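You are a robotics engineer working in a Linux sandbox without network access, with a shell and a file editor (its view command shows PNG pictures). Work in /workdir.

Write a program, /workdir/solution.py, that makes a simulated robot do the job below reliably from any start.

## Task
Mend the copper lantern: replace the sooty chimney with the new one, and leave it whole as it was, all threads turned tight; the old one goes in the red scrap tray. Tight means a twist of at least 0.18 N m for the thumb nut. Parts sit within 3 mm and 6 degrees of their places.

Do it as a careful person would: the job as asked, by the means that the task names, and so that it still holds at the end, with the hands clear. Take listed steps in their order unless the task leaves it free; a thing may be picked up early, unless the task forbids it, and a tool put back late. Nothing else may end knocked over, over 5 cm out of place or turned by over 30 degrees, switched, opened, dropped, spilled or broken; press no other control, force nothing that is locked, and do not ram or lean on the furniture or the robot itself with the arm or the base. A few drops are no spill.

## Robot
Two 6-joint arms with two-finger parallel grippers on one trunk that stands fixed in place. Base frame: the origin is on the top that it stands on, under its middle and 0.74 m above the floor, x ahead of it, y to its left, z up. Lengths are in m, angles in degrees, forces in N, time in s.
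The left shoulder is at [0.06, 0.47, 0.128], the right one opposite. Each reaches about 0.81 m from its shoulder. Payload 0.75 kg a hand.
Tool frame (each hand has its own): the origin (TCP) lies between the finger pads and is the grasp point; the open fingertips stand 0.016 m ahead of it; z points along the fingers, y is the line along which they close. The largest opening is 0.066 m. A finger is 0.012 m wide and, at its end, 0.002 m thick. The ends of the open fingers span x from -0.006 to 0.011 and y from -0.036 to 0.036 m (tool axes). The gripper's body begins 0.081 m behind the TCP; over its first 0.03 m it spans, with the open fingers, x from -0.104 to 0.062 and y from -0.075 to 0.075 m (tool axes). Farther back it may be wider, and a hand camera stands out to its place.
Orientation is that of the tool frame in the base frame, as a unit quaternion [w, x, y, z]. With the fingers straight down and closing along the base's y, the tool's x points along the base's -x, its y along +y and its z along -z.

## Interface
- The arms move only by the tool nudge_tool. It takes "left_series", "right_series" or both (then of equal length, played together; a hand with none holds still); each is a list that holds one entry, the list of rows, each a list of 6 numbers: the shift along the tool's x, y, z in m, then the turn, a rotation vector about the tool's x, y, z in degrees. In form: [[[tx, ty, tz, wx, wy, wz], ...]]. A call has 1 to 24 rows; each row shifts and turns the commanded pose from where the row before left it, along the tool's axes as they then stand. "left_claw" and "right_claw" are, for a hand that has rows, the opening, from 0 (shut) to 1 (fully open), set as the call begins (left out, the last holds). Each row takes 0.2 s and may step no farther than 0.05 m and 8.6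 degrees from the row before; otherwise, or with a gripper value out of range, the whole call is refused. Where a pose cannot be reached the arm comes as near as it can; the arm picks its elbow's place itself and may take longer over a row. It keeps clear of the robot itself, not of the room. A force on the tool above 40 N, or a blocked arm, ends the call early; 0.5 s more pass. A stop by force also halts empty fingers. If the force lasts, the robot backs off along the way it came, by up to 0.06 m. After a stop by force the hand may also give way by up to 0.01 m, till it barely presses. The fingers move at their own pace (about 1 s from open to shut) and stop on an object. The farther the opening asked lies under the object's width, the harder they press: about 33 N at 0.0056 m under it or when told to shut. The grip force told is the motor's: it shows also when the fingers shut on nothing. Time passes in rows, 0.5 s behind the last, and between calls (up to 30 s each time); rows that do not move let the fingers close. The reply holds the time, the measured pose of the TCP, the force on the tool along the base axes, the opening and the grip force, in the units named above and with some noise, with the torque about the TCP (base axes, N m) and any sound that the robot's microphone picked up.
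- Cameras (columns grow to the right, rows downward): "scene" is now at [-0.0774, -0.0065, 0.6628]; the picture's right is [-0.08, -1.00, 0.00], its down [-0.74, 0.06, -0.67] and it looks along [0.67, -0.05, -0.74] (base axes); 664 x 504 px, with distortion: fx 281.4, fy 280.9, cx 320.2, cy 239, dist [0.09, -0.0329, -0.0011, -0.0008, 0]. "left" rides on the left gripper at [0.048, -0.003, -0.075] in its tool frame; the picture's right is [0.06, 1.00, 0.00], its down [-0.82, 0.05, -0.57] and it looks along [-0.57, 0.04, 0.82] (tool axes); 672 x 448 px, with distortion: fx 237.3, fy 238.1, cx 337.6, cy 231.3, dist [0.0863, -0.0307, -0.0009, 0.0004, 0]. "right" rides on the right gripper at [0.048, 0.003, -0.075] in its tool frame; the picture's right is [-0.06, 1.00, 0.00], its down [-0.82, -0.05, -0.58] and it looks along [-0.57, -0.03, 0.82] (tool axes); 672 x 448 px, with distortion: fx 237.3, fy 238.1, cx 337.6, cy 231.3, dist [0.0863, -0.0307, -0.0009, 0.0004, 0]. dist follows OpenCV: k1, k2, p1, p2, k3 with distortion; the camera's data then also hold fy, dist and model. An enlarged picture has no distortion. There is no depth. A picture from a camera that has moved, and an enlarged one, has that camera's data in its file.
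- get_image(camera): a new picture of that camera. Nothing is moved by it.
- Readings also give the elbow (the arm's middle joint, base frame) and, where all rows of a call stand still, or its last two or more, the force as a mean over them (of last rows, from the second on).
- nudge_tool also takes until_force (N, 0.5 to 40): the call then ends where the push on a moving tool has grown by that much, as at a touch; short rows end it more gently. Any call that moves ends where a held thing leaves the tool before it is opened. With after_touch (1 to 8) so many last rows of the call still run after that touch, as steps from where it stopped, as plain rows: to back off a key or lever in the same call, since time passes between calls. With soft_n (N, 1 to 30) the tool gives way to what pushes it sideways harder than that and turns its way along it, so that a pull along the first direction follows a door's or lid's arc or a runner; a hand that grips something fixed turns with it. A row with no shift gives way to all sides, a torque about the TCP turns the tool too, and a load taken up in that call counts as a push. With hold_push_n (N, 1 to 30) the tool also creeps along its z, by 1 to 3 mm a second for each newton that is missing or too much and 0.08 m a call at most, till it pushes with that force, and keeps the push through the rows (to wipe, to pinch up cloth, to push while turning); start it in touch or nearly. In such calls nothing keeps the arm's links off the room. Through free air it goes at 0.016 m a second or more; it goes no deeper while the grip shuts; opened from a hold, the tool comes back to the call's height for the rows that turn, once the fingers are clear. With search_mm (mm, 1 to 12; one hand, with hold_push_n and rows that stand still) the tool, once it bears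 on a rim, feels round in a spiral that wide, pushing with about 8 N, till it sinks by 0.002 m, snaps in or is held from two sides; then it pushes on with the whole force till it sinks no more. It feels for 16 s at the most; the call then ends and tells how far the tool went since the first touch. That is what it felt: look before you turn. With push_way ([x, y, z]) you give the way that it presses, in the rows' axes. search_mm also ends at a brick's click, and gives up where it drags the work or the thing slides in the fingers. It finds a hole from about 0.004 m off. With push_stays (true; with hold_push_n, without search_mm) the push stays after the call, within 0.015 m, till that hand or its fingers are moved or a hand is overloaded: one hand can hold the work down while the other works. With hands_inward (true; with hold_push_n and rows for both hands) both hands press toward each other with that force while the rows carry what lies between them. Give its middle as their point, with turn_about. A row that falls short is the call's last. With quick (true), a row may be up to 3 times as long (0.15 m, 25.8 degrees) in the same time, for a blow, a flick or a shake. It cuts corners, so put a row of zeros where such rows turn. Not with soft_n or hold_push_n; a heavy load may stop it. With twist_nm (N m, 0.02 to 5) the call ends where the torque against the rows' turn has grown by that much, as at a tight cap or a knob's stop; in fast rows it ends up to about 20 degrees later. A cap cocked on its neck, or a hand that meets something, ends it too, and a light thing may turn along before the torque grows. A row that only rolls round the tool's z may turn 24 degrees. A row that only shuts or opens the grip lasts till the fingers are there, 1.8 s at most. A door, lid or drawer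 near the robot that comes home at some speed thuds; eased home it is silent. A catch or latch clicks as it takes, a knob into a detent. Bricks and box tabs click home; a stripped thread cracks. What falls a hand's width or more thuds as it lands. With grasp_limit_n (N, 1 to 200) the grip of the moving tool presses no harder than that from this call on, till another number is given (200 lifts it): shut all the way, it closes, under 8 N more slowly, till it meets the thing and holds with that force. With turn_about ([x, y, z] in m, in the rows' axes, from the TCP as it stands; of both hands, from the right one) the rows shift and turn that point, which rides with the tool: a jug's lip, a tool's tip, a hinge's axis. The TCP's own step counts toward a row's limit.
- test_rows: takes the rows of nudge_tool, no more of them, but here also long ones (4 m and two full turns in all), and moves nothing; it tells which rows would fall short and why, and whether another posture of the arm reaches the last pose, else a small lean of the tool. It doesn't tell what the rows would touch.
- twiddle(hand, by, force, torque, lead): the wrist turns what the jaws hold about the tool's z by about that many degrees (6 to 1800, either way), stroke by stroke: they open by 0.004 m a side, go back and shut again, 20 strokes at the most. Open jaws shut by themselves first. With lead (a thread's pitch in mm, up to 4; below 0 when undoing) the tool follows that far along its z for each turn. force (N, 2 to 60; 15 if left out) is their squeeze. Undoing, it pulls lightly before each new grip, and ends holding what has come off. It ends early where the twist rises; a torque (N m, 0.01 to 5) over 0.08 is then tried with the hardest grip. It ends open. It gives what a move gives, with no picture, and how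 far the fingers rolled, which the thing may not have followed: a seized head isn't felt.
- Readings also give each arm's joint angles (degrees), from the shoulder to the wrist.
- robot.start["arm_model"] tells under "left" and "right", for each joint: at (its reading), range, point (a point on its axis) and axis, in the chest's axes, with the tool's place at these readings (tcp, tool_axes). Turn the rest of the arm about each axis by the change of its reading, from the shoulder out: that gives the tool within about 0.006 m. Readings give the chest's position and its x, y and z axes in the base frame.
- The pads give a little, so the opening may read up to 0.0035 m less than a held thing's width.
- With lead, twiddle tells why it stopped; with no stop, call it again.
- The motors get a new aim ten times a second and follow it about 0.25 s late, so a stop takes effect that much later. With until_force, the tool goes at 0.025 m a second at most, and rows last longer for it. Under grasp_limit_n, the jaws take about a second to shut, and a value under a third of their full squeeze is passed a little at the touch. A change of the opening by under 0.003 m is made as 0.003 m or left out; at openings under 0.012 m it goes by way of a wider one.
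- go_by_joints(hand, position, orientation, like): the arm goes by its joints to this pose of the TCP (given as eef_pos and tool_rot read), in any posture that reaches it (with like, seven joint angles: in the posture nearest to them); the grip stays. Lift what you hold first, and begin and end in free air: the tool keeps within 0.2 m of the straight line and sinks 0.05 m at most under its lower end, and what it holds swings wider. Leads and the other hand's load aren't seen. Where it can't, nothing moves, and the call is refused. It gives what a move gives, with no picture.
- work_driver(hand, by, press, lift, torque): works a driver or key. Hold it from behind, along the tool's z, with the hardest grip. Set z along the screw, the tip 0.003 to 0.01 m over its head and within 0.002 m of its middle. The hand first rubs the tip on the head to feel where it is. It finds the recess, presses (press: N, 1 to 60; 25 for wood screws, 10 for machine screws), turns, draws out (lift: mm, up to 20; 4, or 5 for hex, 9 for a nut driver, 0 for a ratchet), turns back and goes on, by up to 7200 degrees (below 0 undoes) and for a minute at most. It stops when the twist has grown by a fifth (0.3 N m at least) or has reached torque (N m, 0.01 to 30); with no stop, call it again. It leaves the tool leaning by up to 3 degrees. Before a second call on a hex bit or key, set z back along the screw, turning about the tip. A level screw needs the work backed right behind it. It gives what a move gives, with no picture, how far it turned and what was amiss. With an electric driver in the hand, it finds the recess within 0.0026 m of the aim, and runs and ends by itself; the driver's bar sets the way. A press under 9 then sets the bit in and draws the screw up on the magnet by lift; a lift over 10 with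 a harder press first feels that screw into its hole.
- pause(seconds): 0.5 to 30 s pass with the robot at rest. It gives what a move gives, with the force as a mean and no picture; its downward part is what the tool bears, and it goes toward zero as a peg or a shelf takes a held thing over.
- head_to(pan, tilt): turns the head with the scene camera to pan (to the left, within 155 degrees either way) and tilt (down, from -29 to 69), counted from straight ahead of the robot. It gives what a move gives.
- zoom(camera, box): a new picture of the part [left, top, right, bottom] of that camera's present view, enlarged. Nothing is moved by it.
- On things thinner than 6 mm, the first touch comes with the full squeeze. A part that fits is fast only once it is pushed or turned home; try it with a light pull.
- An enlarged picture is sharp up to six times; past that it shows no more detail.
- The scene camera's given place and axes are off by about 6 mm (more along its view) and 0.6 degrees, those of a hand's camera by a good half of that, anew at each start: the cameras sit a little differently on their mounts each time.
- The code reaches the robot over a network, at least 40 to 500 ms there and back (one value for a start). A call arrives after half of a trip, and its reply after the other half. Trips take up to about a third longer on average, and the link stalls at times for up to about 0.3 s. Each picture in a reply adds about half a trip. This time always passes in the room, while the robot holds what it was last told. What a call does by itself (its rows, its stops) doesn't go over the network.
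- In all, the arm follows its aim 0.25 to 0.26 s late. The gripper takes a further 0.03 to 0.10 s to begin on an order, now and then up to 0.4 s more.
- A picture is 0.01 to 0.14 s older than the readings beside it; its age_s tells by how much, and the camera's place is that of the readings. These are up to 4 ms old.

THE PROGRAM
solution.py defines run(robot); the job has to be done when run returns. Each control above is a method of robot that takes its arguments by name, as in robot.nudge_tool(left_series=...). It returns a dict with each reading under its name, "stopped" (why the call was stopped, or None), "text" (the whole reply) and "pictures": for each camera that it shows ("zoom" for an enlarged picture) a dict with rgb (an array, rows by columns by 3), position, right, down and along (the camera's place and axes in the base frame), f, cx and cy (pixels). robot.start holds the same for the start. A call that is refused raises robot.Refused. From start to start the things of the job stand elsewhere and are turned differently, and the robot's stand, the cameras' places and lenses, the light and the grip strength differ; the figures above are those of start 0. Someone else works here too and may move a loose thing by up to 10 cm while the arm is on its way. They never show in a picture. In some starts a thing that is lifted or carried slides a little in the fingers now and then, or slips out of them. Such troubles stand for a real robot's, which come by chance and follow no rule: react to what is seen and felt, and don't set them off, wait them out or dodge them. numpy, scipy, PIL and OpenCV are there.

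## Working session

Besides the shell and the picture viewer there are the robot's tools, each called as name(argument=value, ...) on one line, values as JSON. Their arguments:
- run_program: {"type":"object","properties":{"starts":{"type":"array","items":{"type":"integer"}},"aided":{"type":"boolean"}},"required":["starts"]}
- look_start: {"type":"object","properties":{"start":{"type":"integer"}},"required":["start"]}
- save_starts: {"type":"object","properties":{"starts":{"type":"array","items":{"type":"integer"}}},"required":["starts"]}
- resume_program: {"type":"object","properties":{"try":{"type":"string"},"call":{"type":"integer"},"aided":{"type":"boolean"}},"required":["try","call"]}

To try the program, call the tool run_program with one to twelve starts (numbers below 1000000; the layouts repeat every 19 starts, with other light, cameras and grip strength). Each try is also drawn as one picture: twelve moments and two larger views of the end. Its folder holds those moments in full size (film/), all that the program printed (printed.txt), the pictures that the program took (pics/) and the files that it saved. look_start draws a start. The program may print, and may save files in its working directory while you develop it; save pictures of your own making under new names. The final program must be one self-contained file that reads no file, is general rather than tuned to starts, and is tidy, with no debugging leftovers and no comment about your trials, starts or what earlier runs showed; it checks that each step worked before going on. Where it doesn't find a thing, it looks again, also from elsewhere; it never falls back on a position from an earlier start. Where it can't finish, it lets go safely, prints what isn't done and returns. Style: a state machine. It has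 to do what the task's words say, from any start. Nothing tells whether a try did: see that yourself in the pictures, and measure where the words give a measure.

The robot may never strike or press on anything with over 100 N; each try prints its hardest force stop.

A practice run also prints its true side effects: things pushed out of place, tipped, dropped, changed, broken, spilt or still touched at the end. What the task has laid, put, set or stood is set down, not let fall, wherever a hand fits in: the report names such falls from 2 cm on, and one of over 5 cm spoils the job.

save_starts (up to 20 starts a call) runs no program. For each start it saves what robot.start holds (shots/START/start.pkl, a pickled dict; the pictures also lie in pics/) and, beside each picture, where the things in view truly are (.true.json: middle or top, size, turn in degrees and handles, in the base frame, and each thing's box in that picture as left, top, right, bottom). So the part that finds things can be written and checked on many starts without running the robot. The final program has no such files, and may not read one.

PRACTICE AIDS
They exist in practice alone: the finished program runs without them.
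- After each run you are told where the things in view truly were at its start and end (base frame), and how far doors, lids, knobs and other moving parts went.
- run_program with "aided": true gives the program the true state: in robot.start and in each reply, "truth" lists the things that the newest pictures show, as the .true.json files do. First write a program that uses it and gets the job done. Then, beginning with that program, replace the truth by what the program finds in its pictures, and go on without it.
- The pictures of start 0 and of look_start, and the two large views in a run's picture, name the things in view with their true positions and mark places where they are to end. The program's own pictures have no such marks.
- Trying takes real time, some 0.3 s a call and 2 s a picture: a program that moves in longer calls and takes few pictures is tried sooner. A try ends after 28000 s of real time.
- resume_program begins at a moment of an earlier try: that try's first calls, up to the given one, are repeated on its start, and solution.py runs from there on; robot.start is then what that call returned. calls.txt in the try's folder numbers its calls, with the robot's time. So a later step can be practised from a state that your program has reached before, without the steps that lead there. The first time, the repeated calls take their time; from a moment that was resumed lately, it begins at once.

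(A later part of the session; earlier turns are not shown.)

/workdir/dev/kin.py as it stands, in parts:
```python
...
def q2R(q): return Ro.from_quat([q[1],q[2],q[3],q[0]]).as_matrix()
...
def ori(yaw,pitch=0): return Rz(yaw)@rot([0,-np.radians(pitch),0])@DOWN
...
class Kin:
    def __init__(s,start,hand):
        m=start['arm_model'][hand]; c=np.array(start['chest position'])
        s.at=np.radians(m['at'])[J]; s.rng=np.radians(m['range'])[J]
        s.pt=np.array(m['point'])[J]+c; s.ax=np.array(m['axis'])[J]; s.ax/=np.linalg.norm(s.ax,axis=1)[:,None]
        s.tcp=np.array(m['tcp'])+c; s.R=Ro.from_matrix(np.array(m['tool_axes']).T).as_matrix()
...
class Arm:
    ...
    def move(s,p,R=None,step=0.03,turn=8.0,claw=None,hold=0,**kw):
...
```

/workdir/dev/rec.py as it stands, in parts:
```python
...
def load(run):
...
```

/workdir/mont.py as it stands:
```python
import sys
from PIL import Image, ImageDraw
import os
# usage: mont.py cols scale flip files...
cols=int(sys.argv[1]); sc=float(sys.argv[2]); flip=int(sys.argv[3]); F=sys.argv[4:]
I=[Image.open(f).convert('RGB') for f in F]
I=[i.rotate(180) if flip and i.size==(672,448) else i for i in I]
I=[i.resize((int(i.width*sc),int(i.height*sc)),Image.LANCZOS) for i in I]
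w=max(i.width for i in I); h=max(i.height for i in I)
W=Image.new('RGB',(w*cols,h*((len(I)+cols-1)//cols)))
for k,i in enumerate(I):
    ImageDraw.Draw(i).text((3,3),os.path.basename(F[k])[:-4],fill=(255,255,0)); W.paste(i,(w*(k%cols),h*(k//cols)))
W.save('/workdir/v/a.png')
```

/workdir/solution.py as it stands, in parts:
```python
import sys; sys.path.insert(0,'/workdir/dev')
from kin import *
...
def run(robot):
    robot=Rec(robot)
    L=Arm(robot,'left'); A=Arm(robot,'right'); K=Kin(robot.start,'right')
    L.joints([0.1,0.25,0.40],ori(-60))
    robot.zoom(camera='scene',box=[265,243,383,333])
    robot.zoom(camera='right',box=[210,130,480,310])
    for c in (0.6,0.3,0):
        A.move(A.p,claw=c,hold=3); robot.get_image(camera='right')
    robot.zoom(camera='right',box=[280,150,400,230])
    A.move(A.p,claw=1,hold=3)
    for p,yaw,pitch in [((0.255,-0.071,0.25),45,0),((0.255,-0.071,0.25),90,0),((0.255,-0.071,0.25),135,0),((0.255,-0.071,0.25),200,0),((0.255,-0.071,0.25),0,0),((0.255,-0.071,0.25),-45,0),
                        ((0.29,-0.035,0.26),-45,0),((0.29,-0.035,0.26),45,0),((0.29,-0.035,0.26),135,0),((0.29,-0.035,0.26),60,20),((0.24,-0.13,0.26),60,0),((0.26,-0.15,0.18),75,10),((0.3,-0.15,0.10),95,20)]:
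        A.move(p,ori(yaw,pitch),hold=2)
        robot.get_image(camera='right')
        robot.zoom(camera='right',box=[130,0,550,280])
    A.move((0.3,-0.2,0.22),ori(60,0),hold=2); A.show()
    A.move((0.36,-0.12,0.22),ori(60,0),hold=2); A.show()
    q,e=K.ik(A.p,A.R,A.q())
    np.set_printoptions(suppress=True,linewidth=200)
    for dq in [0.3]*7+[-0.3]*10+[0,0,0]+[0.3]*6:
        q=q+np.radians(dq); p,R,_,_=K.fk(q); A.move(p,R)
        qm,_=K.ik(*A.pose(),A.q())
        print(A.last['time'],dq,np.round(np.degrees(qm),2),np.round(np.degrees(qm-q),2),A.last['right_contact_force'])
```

run_program(starts=[0])

```text
start 0: the program ran to its end; ended at 63 s after 78 calls; force stops 0; side effects: ln nut1 is still touched; picture: runs/004_start0/film.png
truly, at the start (base frame, m): new chimney middle [0.379, 0.052, 0.046], turned -1.0 degrees; ribbed amber globe middle [0.29, -0.035, 0.093], turned 45.0 degrees; copper cowl middle [0.29, -0.035, 0.152], turned 45.0 degrees; brass yoke middle [0.29, -0.035, 0.189], turned 45.0 degrees; thumb nut middle [0.255, -0.071, 0.184], turned 45.0 degrees; thumb nut middle [0.325, 0.0, 0.184], turned 45.0 degrees; sooty chimney middle [0.29, -0.035, 0.084], turned 45.0 degrees; scrap top [0.417, 0.212, 0.014], turned 143.0 degrees; lantern foot middle [0.29, -0.035, 0.1], turned 45.0 degrees; red scrap tray middle [0.417, 0.212, 0.023], turned 143.0 degrees; grey work board middle [0.318, -0.064, 0.005], turned 45.0 degrees; lantern leaflet middle [0.328, 0.397, 0.133], turned 43.0 degrees
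truly, at the end (base frame, m): new chimney middle [0.379, 0.052, 0.046], turned 0.0 degrees; ribbed amber globe middle [0.29, -0.035, 0.093], turned 45.0 degrees; copper cowl middle [0.29, -0.035, 0.152], turned 45.0 degrees; brass yoke middle [0.29, -0.035, 0.189], turned 45.0 degrees; thumb nut middle [0.255, -0.071, 0.184], turned 45.0 degrees; thumb nut middle [0.325, 0.0, 0.184], turned 45.0 degrees; sooty chimney middle [0.29, -0.035, 0.084], turned 45.0 degrees; scrap top [0.417, 0.212, 0.014], turned 143.0 degrees; lantern foot middle [0.29, -0.035, 0.1], turned 45.0 degrees; grey work board middle [0.318, -0.064, 0.005], turned 45.0 degrees; red scrap tray middle [0.417, 0.212, 0.023], turned 143.0 degrees; lantern leaflet middle [0.328, 0.397, 0.133], turned 43.0 degrees
] [  7.     7.08  -8.03  -7.09  -1.41 -96.88] [7.4, 8.2, 3.3]
48.1 0.3 [  58.31   29.23   58.36   -6.15   95.74 -105.82] [  6.8    6.22  -6.61  -8.25  -2.63 -97.28] [6.2, 9.3, 3.9]
48.8 -0.3 [  58.49   29.23   57.52   -5.47   96.77 -105.68] [  7.29   6.52  -7.15  -7.27  -1.3  -96.84] [-3.1, -5.5, -2.3]
49.6 -0.3 [  58.51   29.36   55.61   -4.81   97.58 -105.62] [  7.6    6.95  -8.76  -6.3   -0.19 -96.48] [-5.2, -9.4, -3.4]
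50.4 -0.3 [  58.48   30.32   53.27   -3.53   98.89 -105.7 ] [  7.87   8.22 -10.8   -4.73   1.43 -96.26] [-5.5, -8.6, -4.0]
51.2 -0.3 [  58.46   31.18   51.15   -2.98  100.03 -105.6 ] [  8.15   9.37 -12.62  -3.87   2.86 -95.86] [-5.8, -11.0, -4.8]
52.0 -0.3 [  58.26   32.06   49.     -2.27  101.1  -105.61] [  8.26  10.55 -14.47  -2.87   4.23 -95.57] [-5.4, -11.1, -3.9]
52.7 -0.3 [  58.04   33.19   46.4    -1.4   102.58 -105.61] [  8.33  11.98 -16.77  -1.69   6.02 -95.27] [-5.7, -11.2, -4.2]
53.5 -0.3 [  57.8    34.81   42.86   -0.62  104.45 -105.49] [  8.39  13.9  -20.01  -0.61   8.19 -94.85] [-5.9, -9.8, -6.0]
54.3 -0.3 [  57.52   35.56   40.62    0.77  105.18 -105.54] [  8.41  14.95 -21.95   1.07   9.21 -94.6 ] [-6.1, -10.0, -5.1]
55.1 -0.3 [  57.53   37.33   36.58    2.16  107.27 -105.57] [  8.72  17.03 -25.69   2.76  11.6  -94.33] [-6.2, -10.2, -4.6]
55.8 -0.3 [  57.52   38.93   32.94    2.98  109.02 -105.24] [  9.01  18.92 -29.03   3.89  13.65 -93.7 ] [-6.9, -10.0, -5.0]
56.6 0 [  57.53   39.11   32.57    2.99  109.21 -105.22] [  9.02  19.1  -29.4    3.89  13.84 -93.68] [-5.7, -10.2, -4.8]
57.4 0 [  57.5    38.96   32.84    3.03  108.98 -105.24] [  8.99  18.95 -29.13   3.94  13.61 -93.7 ] [-6.7, -9.5, -4.6]
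58.2 0 [  57.5    39.02   32.72    3.03  109.05 -105.23] [  9.    19.01 -29.25   3.94  13.68 -93.69] [-6.5, -8.6, -5.5]
59.0 0.3 [  57.51   38.83   35.17    2.3   107.74 -105.19] [  8.7   18.52 -27.1    2.91  12.07 -93.95] [6.5, 10.3, 4.7]
59.7 0.3 [  57.65   36.96   38.68    1.46  105.62 -105.12] [  8.54  16.35 -23.89   1.77   9.65 -94.18] [6.8, 11.6, 6.8]
60.5 0.3 [  57.82   35.2    41.83    0.63  103.76 -105.4 ] [  8.41  14.29 -21.04   0.64   7.49 -94.76] [6.3, 10.9, 7.6]
61.3 0.3 [  58.03   33.93   44.04   -0.17  102.6  -105.51] [  8.32  12.72 -19.13  -0.46   6.03 -95.16] [6.5, 11.0, 8.7]
62.1 0.3 [  58.3    32.34   46.8    -0.99  100.71 -105.38] [  8.29  10.83 -16.67  -1.58   3.84 -95.34] [6.1, 11.3, 10.1]
62.9 0.3 [  58.59   31.4    48.38   -1.93   99.91 -105.47] [  8.28   9.59 -15.39  -2.83   2.75 -95.73] [5.3, 11.7, 12.9]
```

```bash
cd /workdir; cat > t.py <<'E'
import sys; sys.path.insert(0,'dev')
from kin import *
import rec
np.set_printoptions(suppress=True,linewidth=200)
L,P=rec.load('runs/004_start0')
for n,kw,d in L[:56]:
    if n=='nudge_tool':
        R=q2R(d['right_tool_rot'])
        print(d['time'],len(kw['right_series'][0]),d['right_eef_pos'],np.round(np.degrees(np.arctan2(-R[1,0],-R[0,0])),1),d['right_joint angles'],d['right_grip_width'],d['stopped'],[l for l in d['text'].split('\n') if not l.startswith(('left_','right_','time','chest','head','right joints'))])
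E
python3 t.py
```

```text
3.3 4 [0.3002, -0.4713, 0.324] 0.1 [-0.3, -19.1, 0.0, 91.1, 0.0, 108.9, -0.4] 0.0401 None []
5.0 4 [0.3002, -0.4713, 0.3239] 0.1 [-0.3, -19.1, 0.0, 91.1, 0.0, 108.9, -0.4] 0.0201 None []
6.9 4 [0.3002, -0.4713, 0.3239] 0.1 [-0.3, -19.1, 0.0, 91.1, 0.0, 108.9, -0.4] 0.0 None []
9.3 4 [0.3002, -0.4713, 0.3239] 0.1 [-0.3, -19.1, 0.0, 91.1, 0.0, 108.9, -0.4] 0.0656 None []
13.1 16 [0.2565, -0.0735, 0.2432] 44.7 [63.9, 18.3, 0.0, 62.4, -0.7, 100.6, 19.1] 0.0656 None []
15.7 8 [0.2578, -0.0721, 0.2437] 89.3 [64.0, 18.6, 0.0, 61.8, -1.0, 100.7, -25.6] 0.0656 None []
18.1 8 [0.258, -0.0722, 0.2439] 134.4 [64.0, 18.6, 0.0, 61.7, -1.1, 100.7, -70.6] 0.0656 None []
21.1 11 [0.2581, -0.071, 0.2439] -160.4 [64.0, 18.6, 0.0, 61.7, -1.0, 100.5, -135.8] 0.0656 None []
23.1 23 [0.2568, -0.0714, 0.2439] -121.1 [64.2, 18.7, 0.0, 61.7, -1.1, 100.7, -174.9] 0.0656 None ['right hand out of reach, approached as far as the arm can: row 6 (row 6: joint 6 at its end (1 is at the shoulder); short by 0.002 m and 6.0 degrees)']
25.4 8 [0.2566, -0.071, 0.2439] -165.4 [64.2, 18.7, 0.0, 61.6, -1.0, 100.7, -130.6] 0.0656 None []
27.1 4 [0.2685, -0.1152, 0.2519] -165.6 [60.0, 11.5, 0.0, 70.6, -1.0, 99.0, -134.6] 0.0656 None []
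29.1 14 [0.2682, -0.1167, 0.2521] -125.2 [60.0, 11.3, 0.0, 70.7, -1.1, 99.2, -174.9] 0.0656 None ['right hand out of reach, approached as far as the arm can: row 6 (row 6: joint 6 at its end (1 is at the shoulder); short by 0.002 m and 4.0 degrees)']
30.0 14 [0.2687, -0.1164, 0.2521] -125.3 [60.0, 11.3, 0.0, 70.8, -1.2, 99.0, -174.9] 0.0656 None ['right hand out of reach, approached as far as the arm can: row 1 (row 1: joint 6 at its end (1 is at the shoulder); short by 0.001 m and 7.0 degrees)']
33.2 12 [0.265, -0.1139, 0.2524] 160.7 [51.7, 14.8, 0.0, 67.8, 17.9, 104.3, -105.7] 0.0656 None []
35.2 6 [0.3645, -0.15, 0.2567] 160.3 [46.8, 18.3, 0.0, 59.7, -0.9, 102.7, -113.8] 0.0656 None []
37.0 5 [0.3811, -0.1261, 0.1762] 175.2 [44.3, 28.5, 0.0, 59.6, 6.4, 99.1, -130.4] 0.0656 None []
38.8 5 [0.3795, -0.0902, 0.096] -165.7 [46.4, 45.5, 0.0, 46.8, 9.2, 105.2, -147.2] 0.0656 None []
40.8 8 [0.4238, -0.0817, 0.2058] 163.4 [46.7, 48.9, 0.0, 16.4, 0.4, 116.3, -116.5] 0.0656 None ['right hand out of reach, approached as far as the arm can: row 6 (row 6: the arm is stretched; short by 0.012 m and 3.0 degrees)']
42.6 6 [0.3356, -0.0406, 0.198] 163.1 [57.2, 36.1, 0.0, 42.0, 0.2, 104.2, -105.8] 0.0656 None []
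43.4 1 [0.3344, -0.0433, 0.1978] 163.1 [57.4, 34.4, 0.0, 44.9, -0.4, 102.4, -105.8] 0.0656 None []
44.2 1 [0.333, -0.0462, 0.1981] 163.4 [57.8, 33.1, 0.0, 47.2, -1.6, 101.1, -105.9] 0.066 None []
45.0 1 [0.3335, -0.0512, 0.1917] 163.3 [57.8, 32.5, 0.0, 49.5, -2.6, 100.3, -105.7] 0.0656 None []
```

```bash
cd /workdir; python3 - <<'E'
s=open('solution.py').read()
s=s.replace("((0.255,-0.071,0.25),200,0),((0.255,-0.071,0.25),0,0)","((0.255,-0.071,0.25),200,0),((0.255,-0.071,0.25),90,0),((0.255,-0.071,0.25),0,0)")
s=s.replace("A.move((0.36,-0.12,0.22),ori(60,0),hold=2)","A.move((0.40,-0.14,0.20),ori(60,0),hold=2)")
s=s.replace("[0.3]*7+[-0.3]*10+[0,0,0]+[0.3]*6","[0.2]*10+[-0.2]*14+[0,0,0]+[0.2]*12")
open('solution.py','w').write(s)
E
```

```text
(no output)
```

run_program(starts=[0], aided=true)

```text
start 0: the program ran to its end; ended at 85 s after 94 calls; force stops 0; side effects: none; picture: runs/005_start0/film.png
truly, at the start (base frame, m): new chimney middle [0.379, 0.052, 0.046], turned -1.0 degrees; ribbed amber globe middle [0.29, -0.035, 0.093], turned 45.0 degrees; copper cowl middle [0.29, -0.035, 0.152], turned 45.0 degrees; brass yoke middle [0.29, -0.035, 0.189], turned 45.0 degrees; thumb nut middle [0.255, -0.071, 0.184], turned 45.0 degrees; thumb nut middle [0.325, 0.0, 0.184], turned 45.0 degrees; sooty chimney middle [0.29, -0.035, 0.084], turned 45.0 degrees; scrap top [0.417, 0.212, 0.014], turned 143.0 degrees; lantern foot middle [0.29, -0.035, 0.1], turned 45.0 degrees; red scrap tray middle [0.417, 0.212, 0.023], turned 143.0 degrees; grey work board middle [0.318, -0.064, 0.005], turned 45.0 degrees; lantern leaflet middle [0.328, 0.397, 0.133], turned 43.0 degrees
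truly, at the end (base frame, m): new chimney middle [0.379, 0.052, 0.046], turned -1.0 degrees; ribbed amber globe middle [0.29, -0.035, 0.093], turned 45.0 degrees; copper cowl middle [0.29, -0.035, 0.152], turned 45.0 degrees; brass yoke middle [0.29, -0.035, 0.189], turned 45.0 degrees; thumb nut middle [0.255, -0.071, 0.184], turned 45.0 degrees; thumb nut middle [0.325, 0.0, 0.184], turned 45.0 degrees; sooty chimney middle [0.29, -0.035, 0.084], turned 45.0 degrees; scrap top [0.417, 0.212, 0.014], turned 143.0 degrees; grey work board middle [0.318, -0.064, 0.005], turned 45.0 degrees; lantern foot middle [0.29, -0.035, 0.1], turned 45.0 degrees; red scrap tray middle [0.417, 0.212, 0.023], turned 143.0 degrees; lantern leaflet middle [0.328, 0.397, 0.133], turned 43.0 degrees
, -0.7]
66.8 -0.2 [ 45.29  26.01  62.94   0.05  95.23 -14.81] [ 0.54  1.86 -0.24 -0.54  0.71  0.48] [-2.0, -1.5, -3.3]
67.7 -0.2 [ 45.11  25.63  62.97  -0.34  94.63 -15.01] [ 0.56  1.68 -0.01 -0.73  0.31  0.48] [2.7, 2.6, -1.5]
68.5 -0.2 [ 44.75  25.69  62.68  -0.28  94.72 -15.38] [ 0.39  1.94 -0.1  -0.47  0.6   0.32] [0.6, 0.6, -3.2]
69.4 -0.2 [ 44.6   25.3   62.74  -0.49  94.26 -15.64] [ 0.44  1.75  0.16 -0.48  0.34  0.26] [-0.2, 0.3, -3.2]
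70.3 -0.2 [ 44.57  25.14  62.27  -1.03  94.21 -15.7 ] [ 0.61  1.79 -0.11 -0.82  0.49  0.39] [0.8, 1.4, -0.9]
71.0 -0.2 [ 44.44  24.87  62.04  -1.09  94.01 -15.93] [ 0.69  1.72 -0.14 -0.68  0.49  0.36] [-2.4, -0.1, -3.6]
71.9 -0.2 [ 43.98  24.79  61.86  -1.07  93.9  -16.39] [ 0.43  1.84 -0.12 -0.46  0.58  0.11] [0.9, 1.4, -2.1]
72.7 -0.2 [ 43.95  24.52  61.59  -1.29  93.54 -16.34] [ 0.6   1.78 -0.19 -0.48  0.42  0.36] [1.7, 2.5, -0.9]
73.5 0 [ 43.98  24.55  61.51  -1.4   93.62 -16.32] [ 0.63  1.8  -0.27 -0.59  0.5   0.38] [2.0, 3.1, -0.4]
74.2 0 [ 43.97  24.57  61.44  -1.4   93.67 -16.33] [ 0.62  1.83 -0.34 -0.59  0.55  0.37] [2.2, 3.4, -0.8]
75.0 0 [ 43.91  24.48  61.55  -1.32  93.51 -16.38] [ 0.56  1.73 -0.23 -0.51  0.39  0.32] [2.4, 2.6, -0.5]
75.8 0.2 [ 43.89  24.49  61.5   -1.34  93.44 -16.4 ] [ 0.34  1.54 -0.48 -0.73  0.12  0.09] [3.0, 3.6, 0.0]
76.6 0.2 [ 43.88  24.5   61.47  -1.18  94.12 -16.5 ] [ 0.13  1.36 -0.71 -0.77  0.6  -0.21] [-1.6, -1.0, -1.7]
77.4 0.2 [ 43.86  24.56  61.47  -0.99  94.37 -16.42] [-0.09  1.22 -0.91 -0.78  0.65 -0.32] [0.5, -1.2, -0.8]
78.1 0.2 [ 44.    24.54  61.96  -0.9   94.24 -16.21] [-0.15  1.   -0.62 -0.89  0.32 -0.31] [5.2, 3.8, 2.6]
79.2 0.2 [ 44.3   24.49  62.42  -0.73  94.51 -15.8 ] [-0.05  0.74 -0.36 -0.92  0.38 -0.1 ] [-3.1, -2.7, -1.5]
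80.0 0.2 [ 44.31  24.42  62.6   -0.42  94.2  -15.77] [-0.24  0.47 -0.38 -0.81 -0.12 -0.27] [2.7, 2.5, 3.5]
80.8 0.2 [ 44.48  24.63  62.41  -0.13  94.82 -15.58] [-0.28  0.48 -0.77 -0.73  0.3  -0.29] [-0.2, -0.1, 1.7]
81.5 0.2 [ 44.87  24.82  62.65  -0.17  95.1  -15.19] [-0.08  0.48 -0.73 -0.96  0.38 -0.1 ] [0.0, -1.0, 0.6]
82.3 0.2 [ 44.89  24.94  62.69   0.12  95.1  -15.16] [-0.27  0.4  -0.89 -0.88  0.18 -0.26] [1.1, 0.9, 2.2]
83.1 0.2 [ 45.13  25.33  62.8    0.37  95.5  -14.89] [-0.22  0.58 -0.98 -0.82  0.38 -0.2 ] [1.0, 0.7, 1.2]
83.9 0.2 [ 45.2   25.39  63.45   0.67  95.41 -14.71] [-0.36  0.44 -0.53 -0.72  0.09 -0.22] [-1.2, -1.9, 0.8]
84.7 0.2 [ 45.37  25.43  63.65   0.92  95.59 -14.43] [-0.38  0.28 -0.53 -0.67  0.07 -0.13] [2.4, 1.5, 3.2]
```

```bash
cd /workdir; head -20 runs/005_start0/printed.txt | cut -c1-170; ls runs/005_start0/pics | grep png | tr '\n' ' '; python3 mont.py 3 0.66 0 runs/005_start0/pics/{003_zoom,005_right,009_right,010_zoom,013_right,014_zoom,020_zoom,034_zoom,043_zoom}.png
```

```text
 right t 51.5 pos [ 301.  -203.6  213.2] err [ 1.  -3.6 -6.8] [-1.5  0.2  0. ] F [-1.5, -3.5, -2.9] T [0.11, -0.04, 0.07] w 0.0656 0.1 q [ 48.3   0.9  91.9  -0.8  88.6 -1
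 right t 53.3 pos [ 398.7 -139.8  196. ] err [-1.3  0.2 -4. ] [-1.2  0.1  0. ] F [-5.4, -5.4, -2.5] T [0.03, 0.0, -0.1] w 0.0656 0.0 q [ 44.6  24.1  62.5  -0.8  94.4 -15.
54.0 0.2 [ 44.61  24.11  62.51  -0.7   94.43 -15.48] [ 0.26  0.37 -0.27 -0.89  0.31  0.21] [-1.8, -1.2, -1.4]
55.0 0.2 [ 44.61  24.39  62.47  -0.55  94.74 -15.48] [ 0.06  0.45 -0.5  -0.94  0.42  0.02] [-2.2, -2.1, -0.3]
55.8 0.2 [ 44.59  24.67  62.49  -0.3   94.98 -15.48] [-0.17  0.52 -0.69 -0.89  0.46 -0.19] [-1.9, -1.2, 0.2]
56.6 0.2 [ 44.72  24.75  62.54  -0.12  95.04 -15.34] [-0.23  0.4  -0.84 -0.91  0.32 -0.24] [0.6, 0.5, 2.4]
57.4 0.2 [ 45.04  24.88  63.17   0.13  95.16 -15.01] [-0.12  0.33 -0.41 -0.86  0.24 -0.11] [-1.3, -2.2, 0.5]
58.3 0.2 [ 45.04  25.12  63.27   0.5   95.32 -14.98] [-0.31  0.37 -0.51 -0.69  0.2  -0.28] [1.9, 0.5, 2.7]
59.1 0.2 [ 45.32  25.42  63.48   0.66  95.72 -14.49] [-0.23  0.47 -0.5  -0.73  0.4   0.01] [-2.8, -3.5, -1.1]
59.9 0.2 [ 45.49  25.61  63.43   0.77  95.91 -14.31] [-0.26  0.46 -0.75 -0.82  0.39 -0.02] [-0.1, -0.9, 1.5]
60.6 0.2 [ 45.66  25.65  63.72   0.99  95.87 -14.13] [-0.29  0.3  -0.66 -0.8   0.15 -0.04] [1.0, 1.4, 2.0]
61.4 0.2 [ 46.03  25.96  63.77   1.17  96.06 -14.01] [-0.12  0.41 -0.8  -0.82  0.14 -0.12] [0.1, -0.9, 1.7]
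62.2 -0.2 [ 46.07  26.08  63.69   1.15  96.39 -14.03] [ 0.11  0.73 -0.69 -0.64  0.67  0.06] [-3.8, -4.0, -1.4]
63.0 -0.2 [ 46.1   26.08  63.74   0.96  96.04 -13.85] [ 0.35  0.93 -0.44 -0.63  0.52  0.44] [-1.2, -0.7, -0.6]
63.7 -0.2 [ 46.02  26.08  63.71   0.88  95.85 -14.04] [ 0.47  1.13 -0.27 -0.51  0.53  0.46] [-2.6, -1.8, -2.1]
64.5 -0.2 [ 45.94  26.03  63.75   0.54  95.11 -14.25] [ 0.58  1.28 -0.03 -0.65 -0.01  0.45] [4.2, 5.0, 0.2]
65.3 -0.2 [ 45.57  26.08  63.17   0.54  95.75 -14.51] [ 0.42  1.54 -0.4  -0.45  0.83  0.39] [-3.6, -2.3, -3.4]
66.1 -0.2 [ 45.52  26.    63.26   0.24  95.12 -14.57] [ 0.57  1.65 -0.12 -0.55  0.4   0.52] [1.1, 3.0, -0.7]
66.8 -0.2 [ 45.29  26.01  62.94   0.05  95.23 -14.81] [ 0.54  1.86 -0.24 -0.54  0.71  0.48] [-2.0, -1.5, -3.3]
67.7 -0.2 [ 45.11  25.63  62.97  -0.34  94.63 -15.01] [ 0.56  1.68 -0.01 -0.73  0.31  0.48] [2.7, 2.6, -1.5]
000_left.png 000_right.png 000_scene.png 002_zoom.png 003_zoom.png 005_right.png 008_right.png 010_right.png 011_zoom.png 015_right.png 016_zoom.png 018_right.png 019_zoom.png 021_right.png 023_zoom.png 025_right.png 026_zoom.png 029_right.png 030_zoom.png 032_right.png 033_zoom.png 036_right.png 037_zoom.png 039_right.png 040_zoom.png 043_right.png 044_zoom.png 046_right.png 047_zoom.png 050_right.png 051_zoom.png 053_right.png 054_zoom.png 056_right.png 057_zoom.png 060_right.png 061_zoom.png Traceback (most recent call last):
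  File "/workdir/mont.py", line 6, in <module>
    I=[Image.open(f).convert('RGB') for f in F]
       ~~~~~~~~~~^^^
    fp = builtins.open(filename, "rb")
FileNotFoundError: [Errno 2] No such file or directory: 'runs/005_start0/pics/009_right.png'
```

```bash
cd /workdir; python3 mont.py 3 0.66 0 runs/005_start0/pics/{003_zoom,005_right,010_right,011_zoom,015_right,016_zoom,023_zoom,044_zoom,057_zoom}.png
```

```text
(no output)
```

View /workdir/v/a.png

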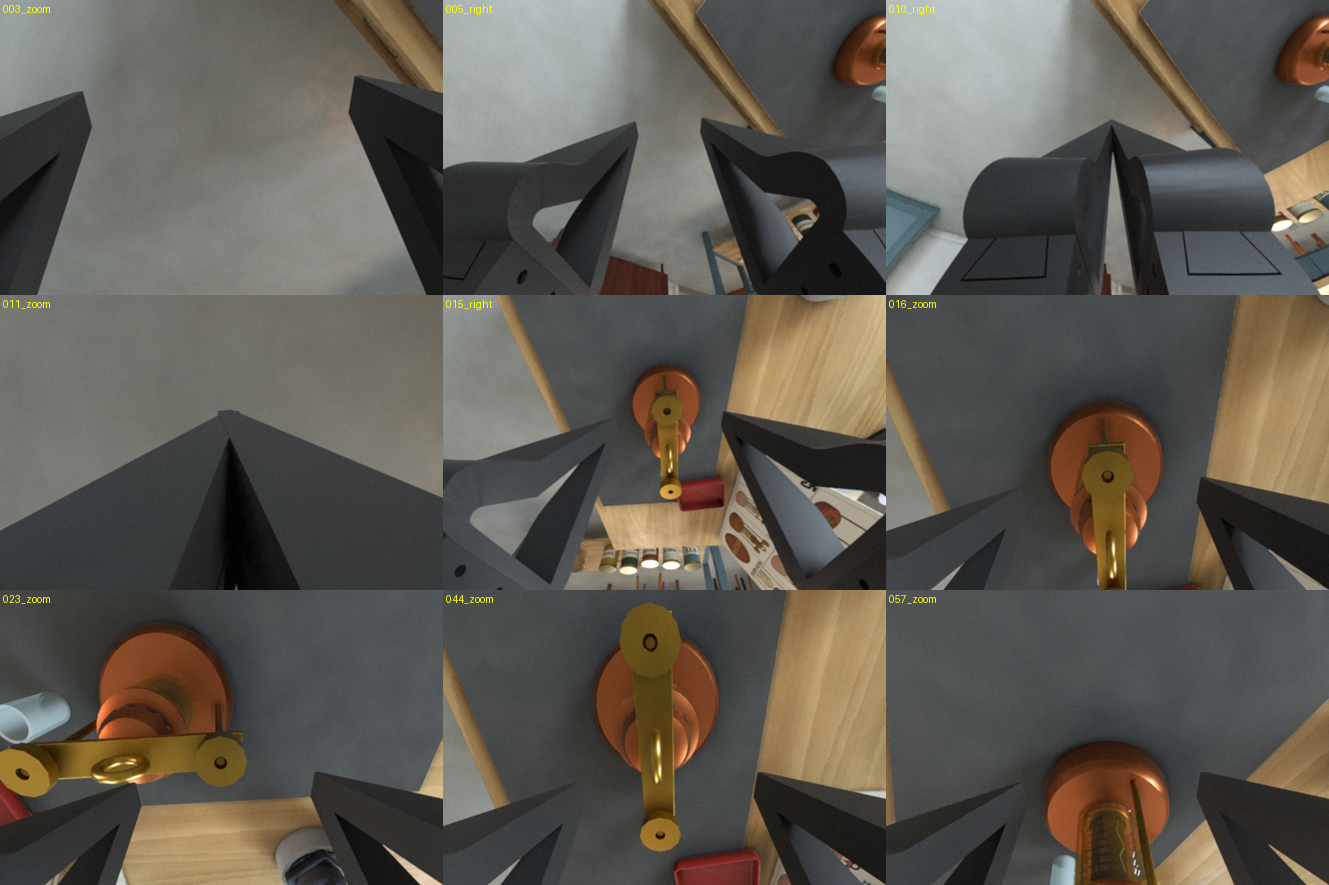

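```bash
cd /workdir; mkdir -p src; cat > src/a_geom.py <<'E'
import cv2
import numpy as np
from scipy.spatial import ConvexHull
from scipy.spatial.transform import Rotation

MM = 0.001
DEG = np.pi / 180
UP = np.array([0.0, 0.0, 1.0])


# ----------------------------------------------------------------------------
# Poses (4 x 4 matrices; m and radians)
# ----------------------------------------------------------------------------

def rot(vector):
    return cv2.Rodrigues(np.array(vector, float))[0]


def rotvec(matrix):
    return Rotation.from_matrix(matrix[:3, :3]).as_rotvec()


def pose(place=(0, 0, 0), axes=None):
    T = np.eye(4)
    T[:3, 3] = place
    if axes is not None:
        T[:3, :3] = axes[:3, :3]
    return T


def inv(T):
    return pose(-T[:3, :3].T @ T[:3, 3], T[:3, :3].T)


def apply(T, points):
    return np.asarray(points, float) @ T[:3, :3].T + T[:3, 3]


def shifted(T, by):
    return pose(T[:3, 3] + by, T)


def norm(vector):
    return float(np.linalg.norm(vector))


def unit(vectors):
    return vectors / np.maximum(np.linalg.norm(vectors, axis=-1, keepdims=True), 1e-12)


def wrap(angle, period=2 * np.pi):
    return (angle + period / 2) % period - period / 2


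def bearing(vector):
    return float(np.arctan2(vector[1], vector[0]))


def tilt(T):
    return float(np.arccos(np.clip(T[2, 2], -1, 1)))


def upright(place, yaw=0.0):
    return pose(place, rot(UP * yaw))


def fingers_down(yaw, lean=0.0):
    """Tool axes with the camera facing along yaw and the fingers leaning that way from straight down."""
    return rot(UP * yaw) @ rot([0, -lean, 0]) @ np.diag([-1.0, 1.0, -1.0])
E
cat > src/b_shapes.py <<'E'
from a_geom import *
# ----------------------------------------------------------------------------
# Shapes of the things (mm; each has its origin in the middle of its underside)
# ----------------------------------------------------------------------------

def circle(radius, z, x=0.0, sides=32):
    a = np.arange(sides) * 2 * np.pi / sides
    return np.stack([x + radius * np.cos(a), radius * np.sin(a), np.full(sides, float(z))], 1)


def lathe(profile, x=0.0, sides=32):
    return np.vstack([circle(radius, z, x, sides) for radius, z in profile])


def block(length, width, bottom, top):
    return np.array([[i * length / 2, j * width / 2, z] for i in (-1, 1) for j in (-1, 1) for z in (bottom, top)])


def hoop(radius, wire, z):
    section = circle(wire, 0, radius, 10)
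    cuts = [section @ rot([0, k * np.pi / 6, 0]).T + [0, 0, z] for k in range(13)]
    return [np.vstack(pair) for pair in zip(cuts, cuts[1:])]


class Shape:
    """Convex solids, plus rims: closed lines on a face, given with that face's normal."""

    def __init__(self, solids, rims=(), clear=False, crease=40):
        self.hulls, edges = [], []
        for points in solids:
            hull = ConvexHull(points * MM)
            middle = hull.points.mean(0)
            planes = hull.equations[np.unique(hull.equations.round(5), axis=0, return_index=True)[1]]
            self.hulls.append((middle, np.linalg.norm(hull.points - middle, axis=1).max(), planes))
            for i, neighbours in enumerate(hull.neighbors):
                for j in neighbours[neighbours > i]:
                    n0, n1 = hull.equations[i, :3], hull.equations[j, :3]
                    if n0 @ n1 < 0.99999:
                        a, b = np.intersect1d(hull.simplices[i], hull.simplices[j])
                        edges.append((hull.points[a], hull.points[b], n0, n1, n0 @ n1 < np.cos(crease * DEG)))
        for points, normal in rims:
            edges += [(a * MM, b * MM, normal, normal, True) for a, b in zip(points, np.roll(points, 1, 0))]
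        self.a, self.b, self.n0, self.n1, self.sharp = (np.array(column) for column in zip(*edges))
        self.solids = [points * MM for points in solids]
        self.points = np.vstack(self.solids)
        self.clear = clear

    def outline(self, eye):
        """The ends of the edges that show from eye (in the shape's frame)."""
        front0 = np.einsum("ij,ij->i", self.n0, eye - self.a) > 0
        front1 = np.einsum("ij,ij->i", self.n1, eye - self.a) > 0
        shown = (front0 != front1) | (self.sharp & (front0 | self.clear))
        return self.a[shown], self.b[shown]

    def hides(self, eye, points, grow):
        """Which of the points lie behind this shape, grown by that much."""
        hidden = np.zeros(len(points), bool)
        rays = points - eye
        ways = unit(rays)
        for middle, radius, planes in self.hulls:
            near = np.flatnonzero(np.linalg.norm(np.cross(ways, middle - eye), axis=1) < radius + 2 * abs(grow))
            height = planes[:, :3] @ eye + planes[:, 3] - grow
            rate = rays[near] @ planes[:, :3].T
            at = -height / np.where(np.abs(rate) < 1e-12, 1e-12, rate)
            enters = np.where(rate < 0, at, 0).max(1, initial=0)
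            leaves = np.where(rate >= 0, at, 1).min(1, initial=1)
            hidden[near[enters < leaves]] = True
        return hidden


ROD_X = 50
FOOT = Shape([lathe([(63, 0), (66, 4), (66, 12), (62, 32), (56, 38)], sides=48),
              lathe([(22.5, 38), (22.5, 46)])]
             + [lathe([(3, 38), (3, 177), (1.5, 179)], x, 12) for x in (-ROD_X, ROD_X)])
CHIMNEY = Shape([lathe([(15, 0), (15, 72)])], [(circle(13, 72), UP)])
GLOBE = Shape([lathe([(28, 0), (28, 90)])])
COWL = Shape([lathe([(29.5, 6), (29.5, 9), (17, 13)]), lathe([(21, 15), (21, 31), (18.5, 37), (12, 40)])], crease=30)
YOKE = Shape([block(124, 20, 0, 5)] + hoop(12.5, 3, 20))
NUT = Shape([lathe([(6.5, 0), (6.5, 5)], sides=12), lathe([(13, 5), (13, 15)], sides=12)], [(circle(3.3, 15, sides=12), UP)])
FINGER = Shape([np.array([[-6, 0, 16], [11, 0, 16], [-6, 3, 16], [11, 3, 16], [-30, 0, -60], [14, 0, -60], [-30, 45, -60], [20, 45, -60]], float)])
E
cat > src/c_vision.py <<'E'
from b_shapes import *
# ----------------------------------------------------------------------------
# Seeing: shapes are fitted to the edges in a picture
# ----------------------------------------------------------------------------

class View:
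    """A picture without distortion, and the pose of its camera (x right, y down, z along)."""

    def __init__(self, picture):
        rgb = np.ascontiguousarray(picture["rgb"], np.uint8)
        self.f, self.centre = float(picture["f"]), np.array([picture["cx"], picture["cy"]], float)
        if picture.get("dist") is not None:
            lens = np.array([[self.f, 0, self.centre[0]], [0, picture["fy"], self.centre[1]], [0, 0, 1]])
            plain = lens.copy()
            plain[1, 1] = self.f
            rgb = cv2.undistort(rgb, lens, np.array(picture["dist"], float), None, plain)
        axes = np.array([picture["right"], picture["down"], picture["along"]], float).T
        self.pose = pose(picture["position"], Rotation.from_matrix(axes).as_matrix())
        self.rgb = rgb
        self.size = np.array(rgb.shape[1::-1])
        level = np.log(cv2.GaussianBlur(rgb.astype(np.float32), (0, 0), 0.9) + 20)
        r, g, b = cv2.split(level)
        self.tones = cv2.merge([(r + g + b) / 3, 1.5 * (r - g), (r + g) / 2 - b])

    def project(self, points):
        local = apply(inv(self.pose), points)
        return self.f * local[..., :2] / np.maximum(local[..., 2:], 1e-4) + self.centre

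    def on_level(self, pixels, z):
        """Where the rays through these pixels meet the level plane at height z."""
        flat = (np.asarray(pixels, float) - self.centre) / self.f
        rays = np.concatenate([flat, np.ones(flat.shape[:-1] + (1,))], -1) @ self.pose[:3, :3].T
        return self.pose[:3, 3] + rays * (z - self.pose[2, 3]) / np.minimum(rays[..., 2:], -1e-3)

    def edge_points(self, things, others=(), spacing=5.0, border=4):
        """Points on the visible edges of things, a list of (shape, pose), with the edges' directions."""
        eye = self.pose[:3, 3]
        points, ways = [], []
        for shape, T in things:
            a, b = (apply(T, ends) for ends in shape.outline(apply(inv(T), eye)))
            length = np.minimum(np.linalg.norm(self.project(a) - self.project(b), axis=1), 1500)
            total = np.cumsum(length)
            marks = np.arange(spacing / 2, total[-1] if len(total) else 0, spacing)
            k = np.searchsorted(total, marks)
            points.append(b[k] + (a[k] - b[k]) * ((total[k] - marks) / length[k])[:, None])
            ways.append(unit(b[k] - a[k]))
        points, ways = np.vstack(points), np.vstack(ways)
        pixels = self.project(points)
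        keep = np.all((pixels > border) & (pixels < self.size - 1 - border), 1)
        points, ways = points[keep], ways[keep]
        for group, grow in ((things, -0.1 * MM), (others, 0.7 * MM)):
            for shape, T in group:
                if not shape.clear:
                    keep = ~shape.hides(apply(inv(T), eye), apply(inv(T), points), grow)
                    points, ways = points[keep], ways[keep]
        return points, ways

    def normals(self, points, ways):
        pixels = self.project(points)
        along = unit(self.project(points + 0.1 * MM * ways) - pixels)
        return pixels, along[:, ::-1] * [1, -1]

    def steps_across(self, pixels, normals, reach):
        """For each pixel, the offsets along its normal and the strengths of the tone steps there."""
        offsets = np.arange(-reach - 2, reach + 3, dtype=float)
        grid = pixels[:, None] + normals[:, None] * offsets[None, :, None]
        side = (normals[:, ::-1] * [1, -1])[:, None]
        tones = sum(cv2.remap(self.tones, (grid + k * side).astype(np.float32), None, cv2.INTER_LINEAR,
                              borderMode=cv2.BORDER_REPLICATE) for k in (-2, 0, 2)) / 3
        slope = np.linalg.norm(tones[:, 2:] - tones[:, :-2], axis=2) / 2
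        before, here, after = slope[:, :-2], slope[:, 1:-1], slope[:, 2:]
        peak = (here >= before) & (here > after) & (here > 0.012)
        fine = np.clip(0.5 * (before - after) / np.minimum(before - 2 * here + after, -1e-9), -0.5, 0.5)
        return offsets[2:-2] + fine, np.where(peak, here / (here + 0.03), 0)

    def best_shifts(self, pixels, normals, reach, count):
        """The shifts in the picture, up to reach pixels, that lay these edge pixels best on the picture's edges."""
        scale = int(np.clip(reach // 20, 2, 4))
        small = cv2.resize(self.tones, None, fx=1 / scale, fy=1 / scale, interpolation=cv2.INTER_AREA)
        gx, gy = cv2.Sobel(small, -1, 1, 0, scale=1 / 8), cv2.Sobel(small, -1, 0, 1, scale=1 / 8)
        xx, yy, xy = (gx * gx).sum(2), (gy * gy).sum(2), (gx * gy).sum(2)
        field = cv2.GaussianBlur(cv2.merge([xx - yy, 2 * xy]) / (xx + yy + 0.03 ** 2)[..., None], (0, 0), 1.0)
        r = int(reach // scale) + 1
        field = np.pad(field, ((r, r), (r, r), (0, 0)))
        score = np.zeros((2 * r + 1, 2 * r + 1), np.float32)
        cells = np.clip(((pixels + 0.5) // scale).astype(int), 0, np.array(small.shape[1::-1]) - 1)
        for (u, v), (nx, ny) in zip(cells, normals):
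            patch = field[v:v + 2 * r + 1, u:u + 2 * r + 1]
            score += patch[..., 0] * (nx * nx - ny * ny) + patch[..., 1] * (2 * nx * ny)
        peaks = np.argwhere(score >= cv2.dilate(score, np.ones((5, 5))))
        peaks = peaks[np.argsort(-score[peaks[:, 0], peaks[:, 1]])[:count]]
        return (peaks[:, ::-1] - r) * float(scale)

    def refine(self, things, others, frame, spread, move, widths):
        """Improves move, a shift and turn of things in the axes of frame; gives it with the share of edges met."""
        share, count = 0.0, 0
        for width in widths:
            M = frame @ pose(move[:3], rot(move[3:])) @ inv(frame)
            points, ways = self.edge_points([(shape, M @ T) for shape, T in things], others)
            count = len(points)
            if count < 12:
                return move, 0.0, count
            pixels, normals = self.normals(points, ways)
            offsets, strength = self.steps_across(pixels, normals, int(2.5 * width + 1))
            rate = self.rates(apply(inv(M @ frame), points), frame, move)
            rate = np.einsum("ik,ikj->ij", normals, rate)
            step = np.zeros(6)
            for sigma in width * np.array([1.0, 0.85, 0.7, 0.6]):
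                likely = strength * np.exp(-0.5 * ((offsets - (rate @ step)[:, None]) / sigma) ** 2)
                total = likely.sum(1) + 1e-9
                aim = (likely * offsets).sum(1) / total
                weight = total / (total + 0.15) / (2 * sigma) ** 2
                normal = rate.T @ (rate * weight[:, None]) + np.diag(spread ** -2.0)
                step = np.linalg.solve(normal, rate.T @ (weight * aim) - move * spread ** -2.0)
            move = move + step
            miss = (offsets - (rate @ step)[:, None]) / 1.5
            share = float((np.minimum(strength / 0.45, 1) * np.exp(-0.5 * miss ** 2)).max(1).mean())
        return move, share, count

    def rates(self, local, frame, move):
        """How the pixels of these points change with each of the six numbers of move."""
        def pixels(m):
            return self.project(apply(frame @ pose(m[:3], rot(m[3:])), local))
        now = pixels(move)
        return np.stack([(pixels(move + 1e-5 * e) - now) / 1e-5 for e in np.eye(6)], -1)

    def fit(self, things, others, frame, spread, search=0.0, guesses=3):
        """Moves things as one body onto the picture's edges.

        spread is how far they may shift along (m) and turn about (rad) the axes of frame; search is how far
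        off (m) they may be across the view. Gives the motion and the share of their edges that were found.
        """
        spread = np.maximum(np.array(spread, float), 1e-6)
        starts = [np.zeros(6)]
        points, ways = self.edge_points(things, others)
        if len(points) < 12:
            return np.eye(4), 0.0
        if search:
            depth = np.median(apply(inv(self.pose), points)[:, 2])
            rate = self.rates(apply(inv(frame), points), frame, starts[0]).reshape(-1, 6)
            normal = rate.T @ rate / len(points) + np.diag(spread ** -2.0) * 25
            for shift in self.best_shifts(*self.normals(points, ways), min(search * self.f / depth, 250), guesses):
                if norm(shift) > 4:
                    starts.append(np.linalg.solve(normal, rate.T @ np.tile(shift, len(points)) / len(points)))
        tries = [self.refine(things, others, frame, spread, move, (7, 4, 2.5, 1.6)) for move in starts]
        move = max(tries, key=lambda t: t[1] * min(1.0, 1.5 * t[2] / len(points)))[0]
        move, share, _ = self.refine(things, others, frame, spread, move, (2.0, 1.3, 1.1))
        return frame @ pose(move[:3], rot(move[3:])) @ inv(frame), share
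E
cat > dev/dv.py <<'E'
import sys; sys.path[:0]=['/workdir/src','/workdir/dev']
from c_vision import *
import rec,time
from PIL import Image, ImageDraw
np.set_printoptions(suppress=True,linewidth=200,precision=2)
def rd(d,h):
    q=d[h+'_tool_rot']; return pose(d[h+'_eef_pos'],Rotation.from_quat([q[1],q[2],q[3],q[0]]).as_matrix())
def draw(v,things,others=(),text='',img=None,col=(0,255,0)):
    im=v.rgb.copy() if img is None else img
    p,_=v.edge_points(things,others,spacing=4)
    for u in np.round(v.project(p)).astype(int): im[u[1],u[0]]=col
    if text: cv2.putText(im,text,(3,14),0,0.5,(255,255,0),1)
    return im
def sheet(ims,cols=2,sc=1,fn='/workdir/v/a.png'):
    ims=[cv2.resize(i,None,fx=sc,fy=sc,interpolation=cv2.INTER_AREA) if sc!=1 else i for i in ims]
    h=max(i.shape[0] for i in ims); w=max(i.shape[1] for i in ims)
    W=np.zeros((h*((len(ims)+cols-1)//cols),w*cols,3),np.uint8)
    for k,i in enumerate(ims): W[h*(k//cols):h*(k//cols)+i.shape[0],w*(k%cols):w*(k%cols)+i.shape[1]]=i
    Image.fromarray(W).save(fn)
E
cat > t.py <<'E'
import sys; sys.path.insert(0,'dev')
from dv import *
L,P=rec.load('runs/005_start0')
T=upright([0.2899,-0.0354,0.01],45*DEG)
def at(z,x=0): return T@pose([x*MM,0,z*MM])
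things=[(FOOT,T),(COWL,at(122)),(YOKE,at(162)),(NUT,at(167,50)),(NUT,at(167,-50))]
oth=[(GLOBE,at(38))]
ims=[]
for i,p in enumerate(P):
    if i in range(1,6): continue
    v=View(p); t=time.time()
    M,s=v.fit(things,oth,pose(v.pose[:3,3]+0.1*v.pose[:3,2]),[8*MM]*3+[4*DEG]*3,search=0.03)
    C=v.pose; v.pose=inv(M)@C
    H=rd(p['read'],'right'); Ht=inv(M)@H
    print(i,p['file'][-12:],round(s,2),round(time.time()-t,2),'dp',(Ht[:3,3]-H[:3,3])/MM,'dr',rotvec(inv(M))/DEG,p['read']['right_joint angles'])
    if i in (0,7,11,23,29,31): ims.append(draw(v,things,oth,str(i)))
sheet(ims)
E
python3 t.py
```

```text
0 002_zoom.png 0.7 0.24 dp [14.1   4.89 -1.96] dr [-0.19 -0.2   0.43] [-0.3, -19.1, 0.0, 91.1, 0.0, 108.9, -0.4]
6 15_right.png 0.73 0.14 dp [-1.77  0.35  0.26] dr [1.06 2.44 0.75] [63.9, 18.3, 0.0, 62.4, -0.7, 100.6, 19.1]
7 016_zoom.png 0.7 0.18 dp [-1.6   0.39 -1.05] dr [1.05 2.19 1.18] [63.9, 18.3, 0.0, 62.4, -0.7, 100.6, 19.1]
8 18_right.png 0.66 0.14 dp [-1.49  0.88 -0.6 ] dr [2.1  2.46 0.93] [64.0, 18.6, 0.0, 61.8, -1.0, 100.7, -25.6]
9 019_zoom.png 0.62 0.18 dp [-1.66  1.04 -1.2 ] dr [2.05 2.21 0.9 ] [64.0, 18.6, 0.0, 61.8, -1.0, 100.7, -25.6]
10 21_right.png 0.71 0.15 dp [-3.24  3.83  0.24] dr [0.64 1.57 0.97] [64.0, 18.6, 0.0, 61.7, -1.1, 100.7, -70.6]
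11 023_zoom.png 0.65 0.2 dp [-2.32  2.28 -0.16] dr [2.07 2.33 0.74] [64.0, 18.6, 0.0, 61.7, -1.1, 100.7, -70.6]
12 25_right.png 0.66 0.2 dp [-6.22  1.11  2.94] dr [ 3.27 -0.35  1.  ] [64.0, 18.6, 0.0, 61.7, -1.0, 100.5, -135.8]
13 026_zoom.png 0.67 0.47 dp [-5.02  2.88  1.09] dr [1.43 1.46 1.22] [64.0, 18.6, 0.0, 61.7, -1.0, 100.5, -135.8]
14 29_right.png 0.66 0.28 dp [-1.77  1.87  0.53] dr [0.81 1.98 0.88] [64.1, 18.7, 0.0, 61.7, -1.0, 100.8, -26.3]
15 030_zoom.png 0.62 0.35 dp [-1.55  1.04 -1.32] dr [2.13 2.08 0.68] [64.1, 18.7, 0.0, 61.7, -1.0, 100.8, -26.3]
16 32_right.png 0.73 0.19 dp [-2.42 -1.05 -0.37] dr [1.45 2.62 1.03] [64.1, 18.7, 0.0, 61.7, -0.8, 100.6, 63.8]
17 033_zoom.png 0.68 0.17 dp [-2.88 -1.12 -0.34] dr [1.49 2.45 0.93] [64.1, 18.7, 0.0, 61.7, -0.8, 100.6, 63.8]
18 36_right.png 0.72 0.14 dp [-4.17 -1.54  0.02] dr [1.83 2.63 1.12] [64.1, 18.7, 0.0, 61.7, -0.8, 100.6, 108.5]
19 037_zoom.png 0.63 0.18 dp [-5.46 -0.73  0.  ] dr [1.02 1.54 1.41] [64.1, 18.7, 0.0, 61.7, -0.8, 100.6, 108.5]
20 39_right.png 0.7 0.14 dp [-3.07 -1.94  0.19] dr [2.05 2.4  1.46] [62.7, 33.7, 0.0, 34.9, -0.8, 112.4, 107.3]
21 040_zoom.png 0.64 0.19 dp [-4.24 -0.53  0.15] dr [0.91 1.74 1.3 ] [62.7, 33.7, 0.0, 34.9, -0.8, 112.4, 107.3]
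22 43_right.png 0.73 0.13 dp [-0.78  0.04 -0.34] dr [0.98 2.09 1.62] [62.6, 34.3, 0.0, 33.8, -0.9, 112.6, 17.5]
23 044_zoom.png 0.72 0.29 dp [-0.59 -0.02 -0.22] dr [0.91 2.16 1.52] [62.6, 34.3, 0.0, 33.8, -0.9, 112.6, 17.5]
24 46_right.png 0.69 0.18 dp [-2.5   3.35 -0.66] dr [0.66 1.23 1.6 ] [62.6, 34.4, 0.0, 33.9, -1.0, 112.5, -72.6]
25 047_zoom.png 0.62 0.18 dp [-1.12  1.96 -0.28] dr [1.81 2.26 1.62] [62.6, 34.4, 0.0, 33.9, -1.0, 112.5, -72.6]
26 50_right.png 0.7 0.15 dp [-0.69  0.78 -0.53] dr [0.99 1.67 0.37] [62.5, 14.8, 0.0, 68.7, -1.6, 78.1, 2.3]
27 051_zoom.png 0.72 0.19 dp [-0.73  0.56 -0.1 ] dr [1.07 1.61 0.62] [62.5, 14.8, 0.0, 68.7, -1.6, 78.1, 2.3]
28 53_right.png 0.77 0.11 dp [-2.53  1.59  0.19] dr [1.17 2.12 0.47] [62.5, 6.6, 0.0, 76.9, -0.9, 97.4, 2.3]
29 054_zoom.png 0.69 0.13 dp [-1.64  2.23 -0.94] dr [1.02 1.93 1.  ] [62.5, 6.6, 0.0, 76.9, -0.9, 97.4, 2.3]
30 56_right.png 0.69 0.13 dp [-0.68  2.26  0.74] dr [1.18 1.44 0.61] [56.9, -0.8, 0.0, 101.7, 2.4, 70.7, -18.6]
31 057_zoom.png 0.69 0.11 dp [ 0.69  6.78 -0.53] dr [-0.03  1.23  1.69] [56.9, -0.8, 0.0, 101.7, 2.4, 70.7, -18.6]
32 60_right.png 0.74 0.12 dp [0.24 3.21 2.54] dr [ 1.52  0.62 -1.6 ] [46.1, 4.9, 0.0, 111.2, 17.8, 52.1, -58.6]
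33 061_zoom.png 0.75 0.09 dp [-1.94  5.9   4.22] dr [-0.34  0.7  -2.52] [46.1, 4.9, 0.0, 111.2, 17.8, 52.1, -58.6]
```

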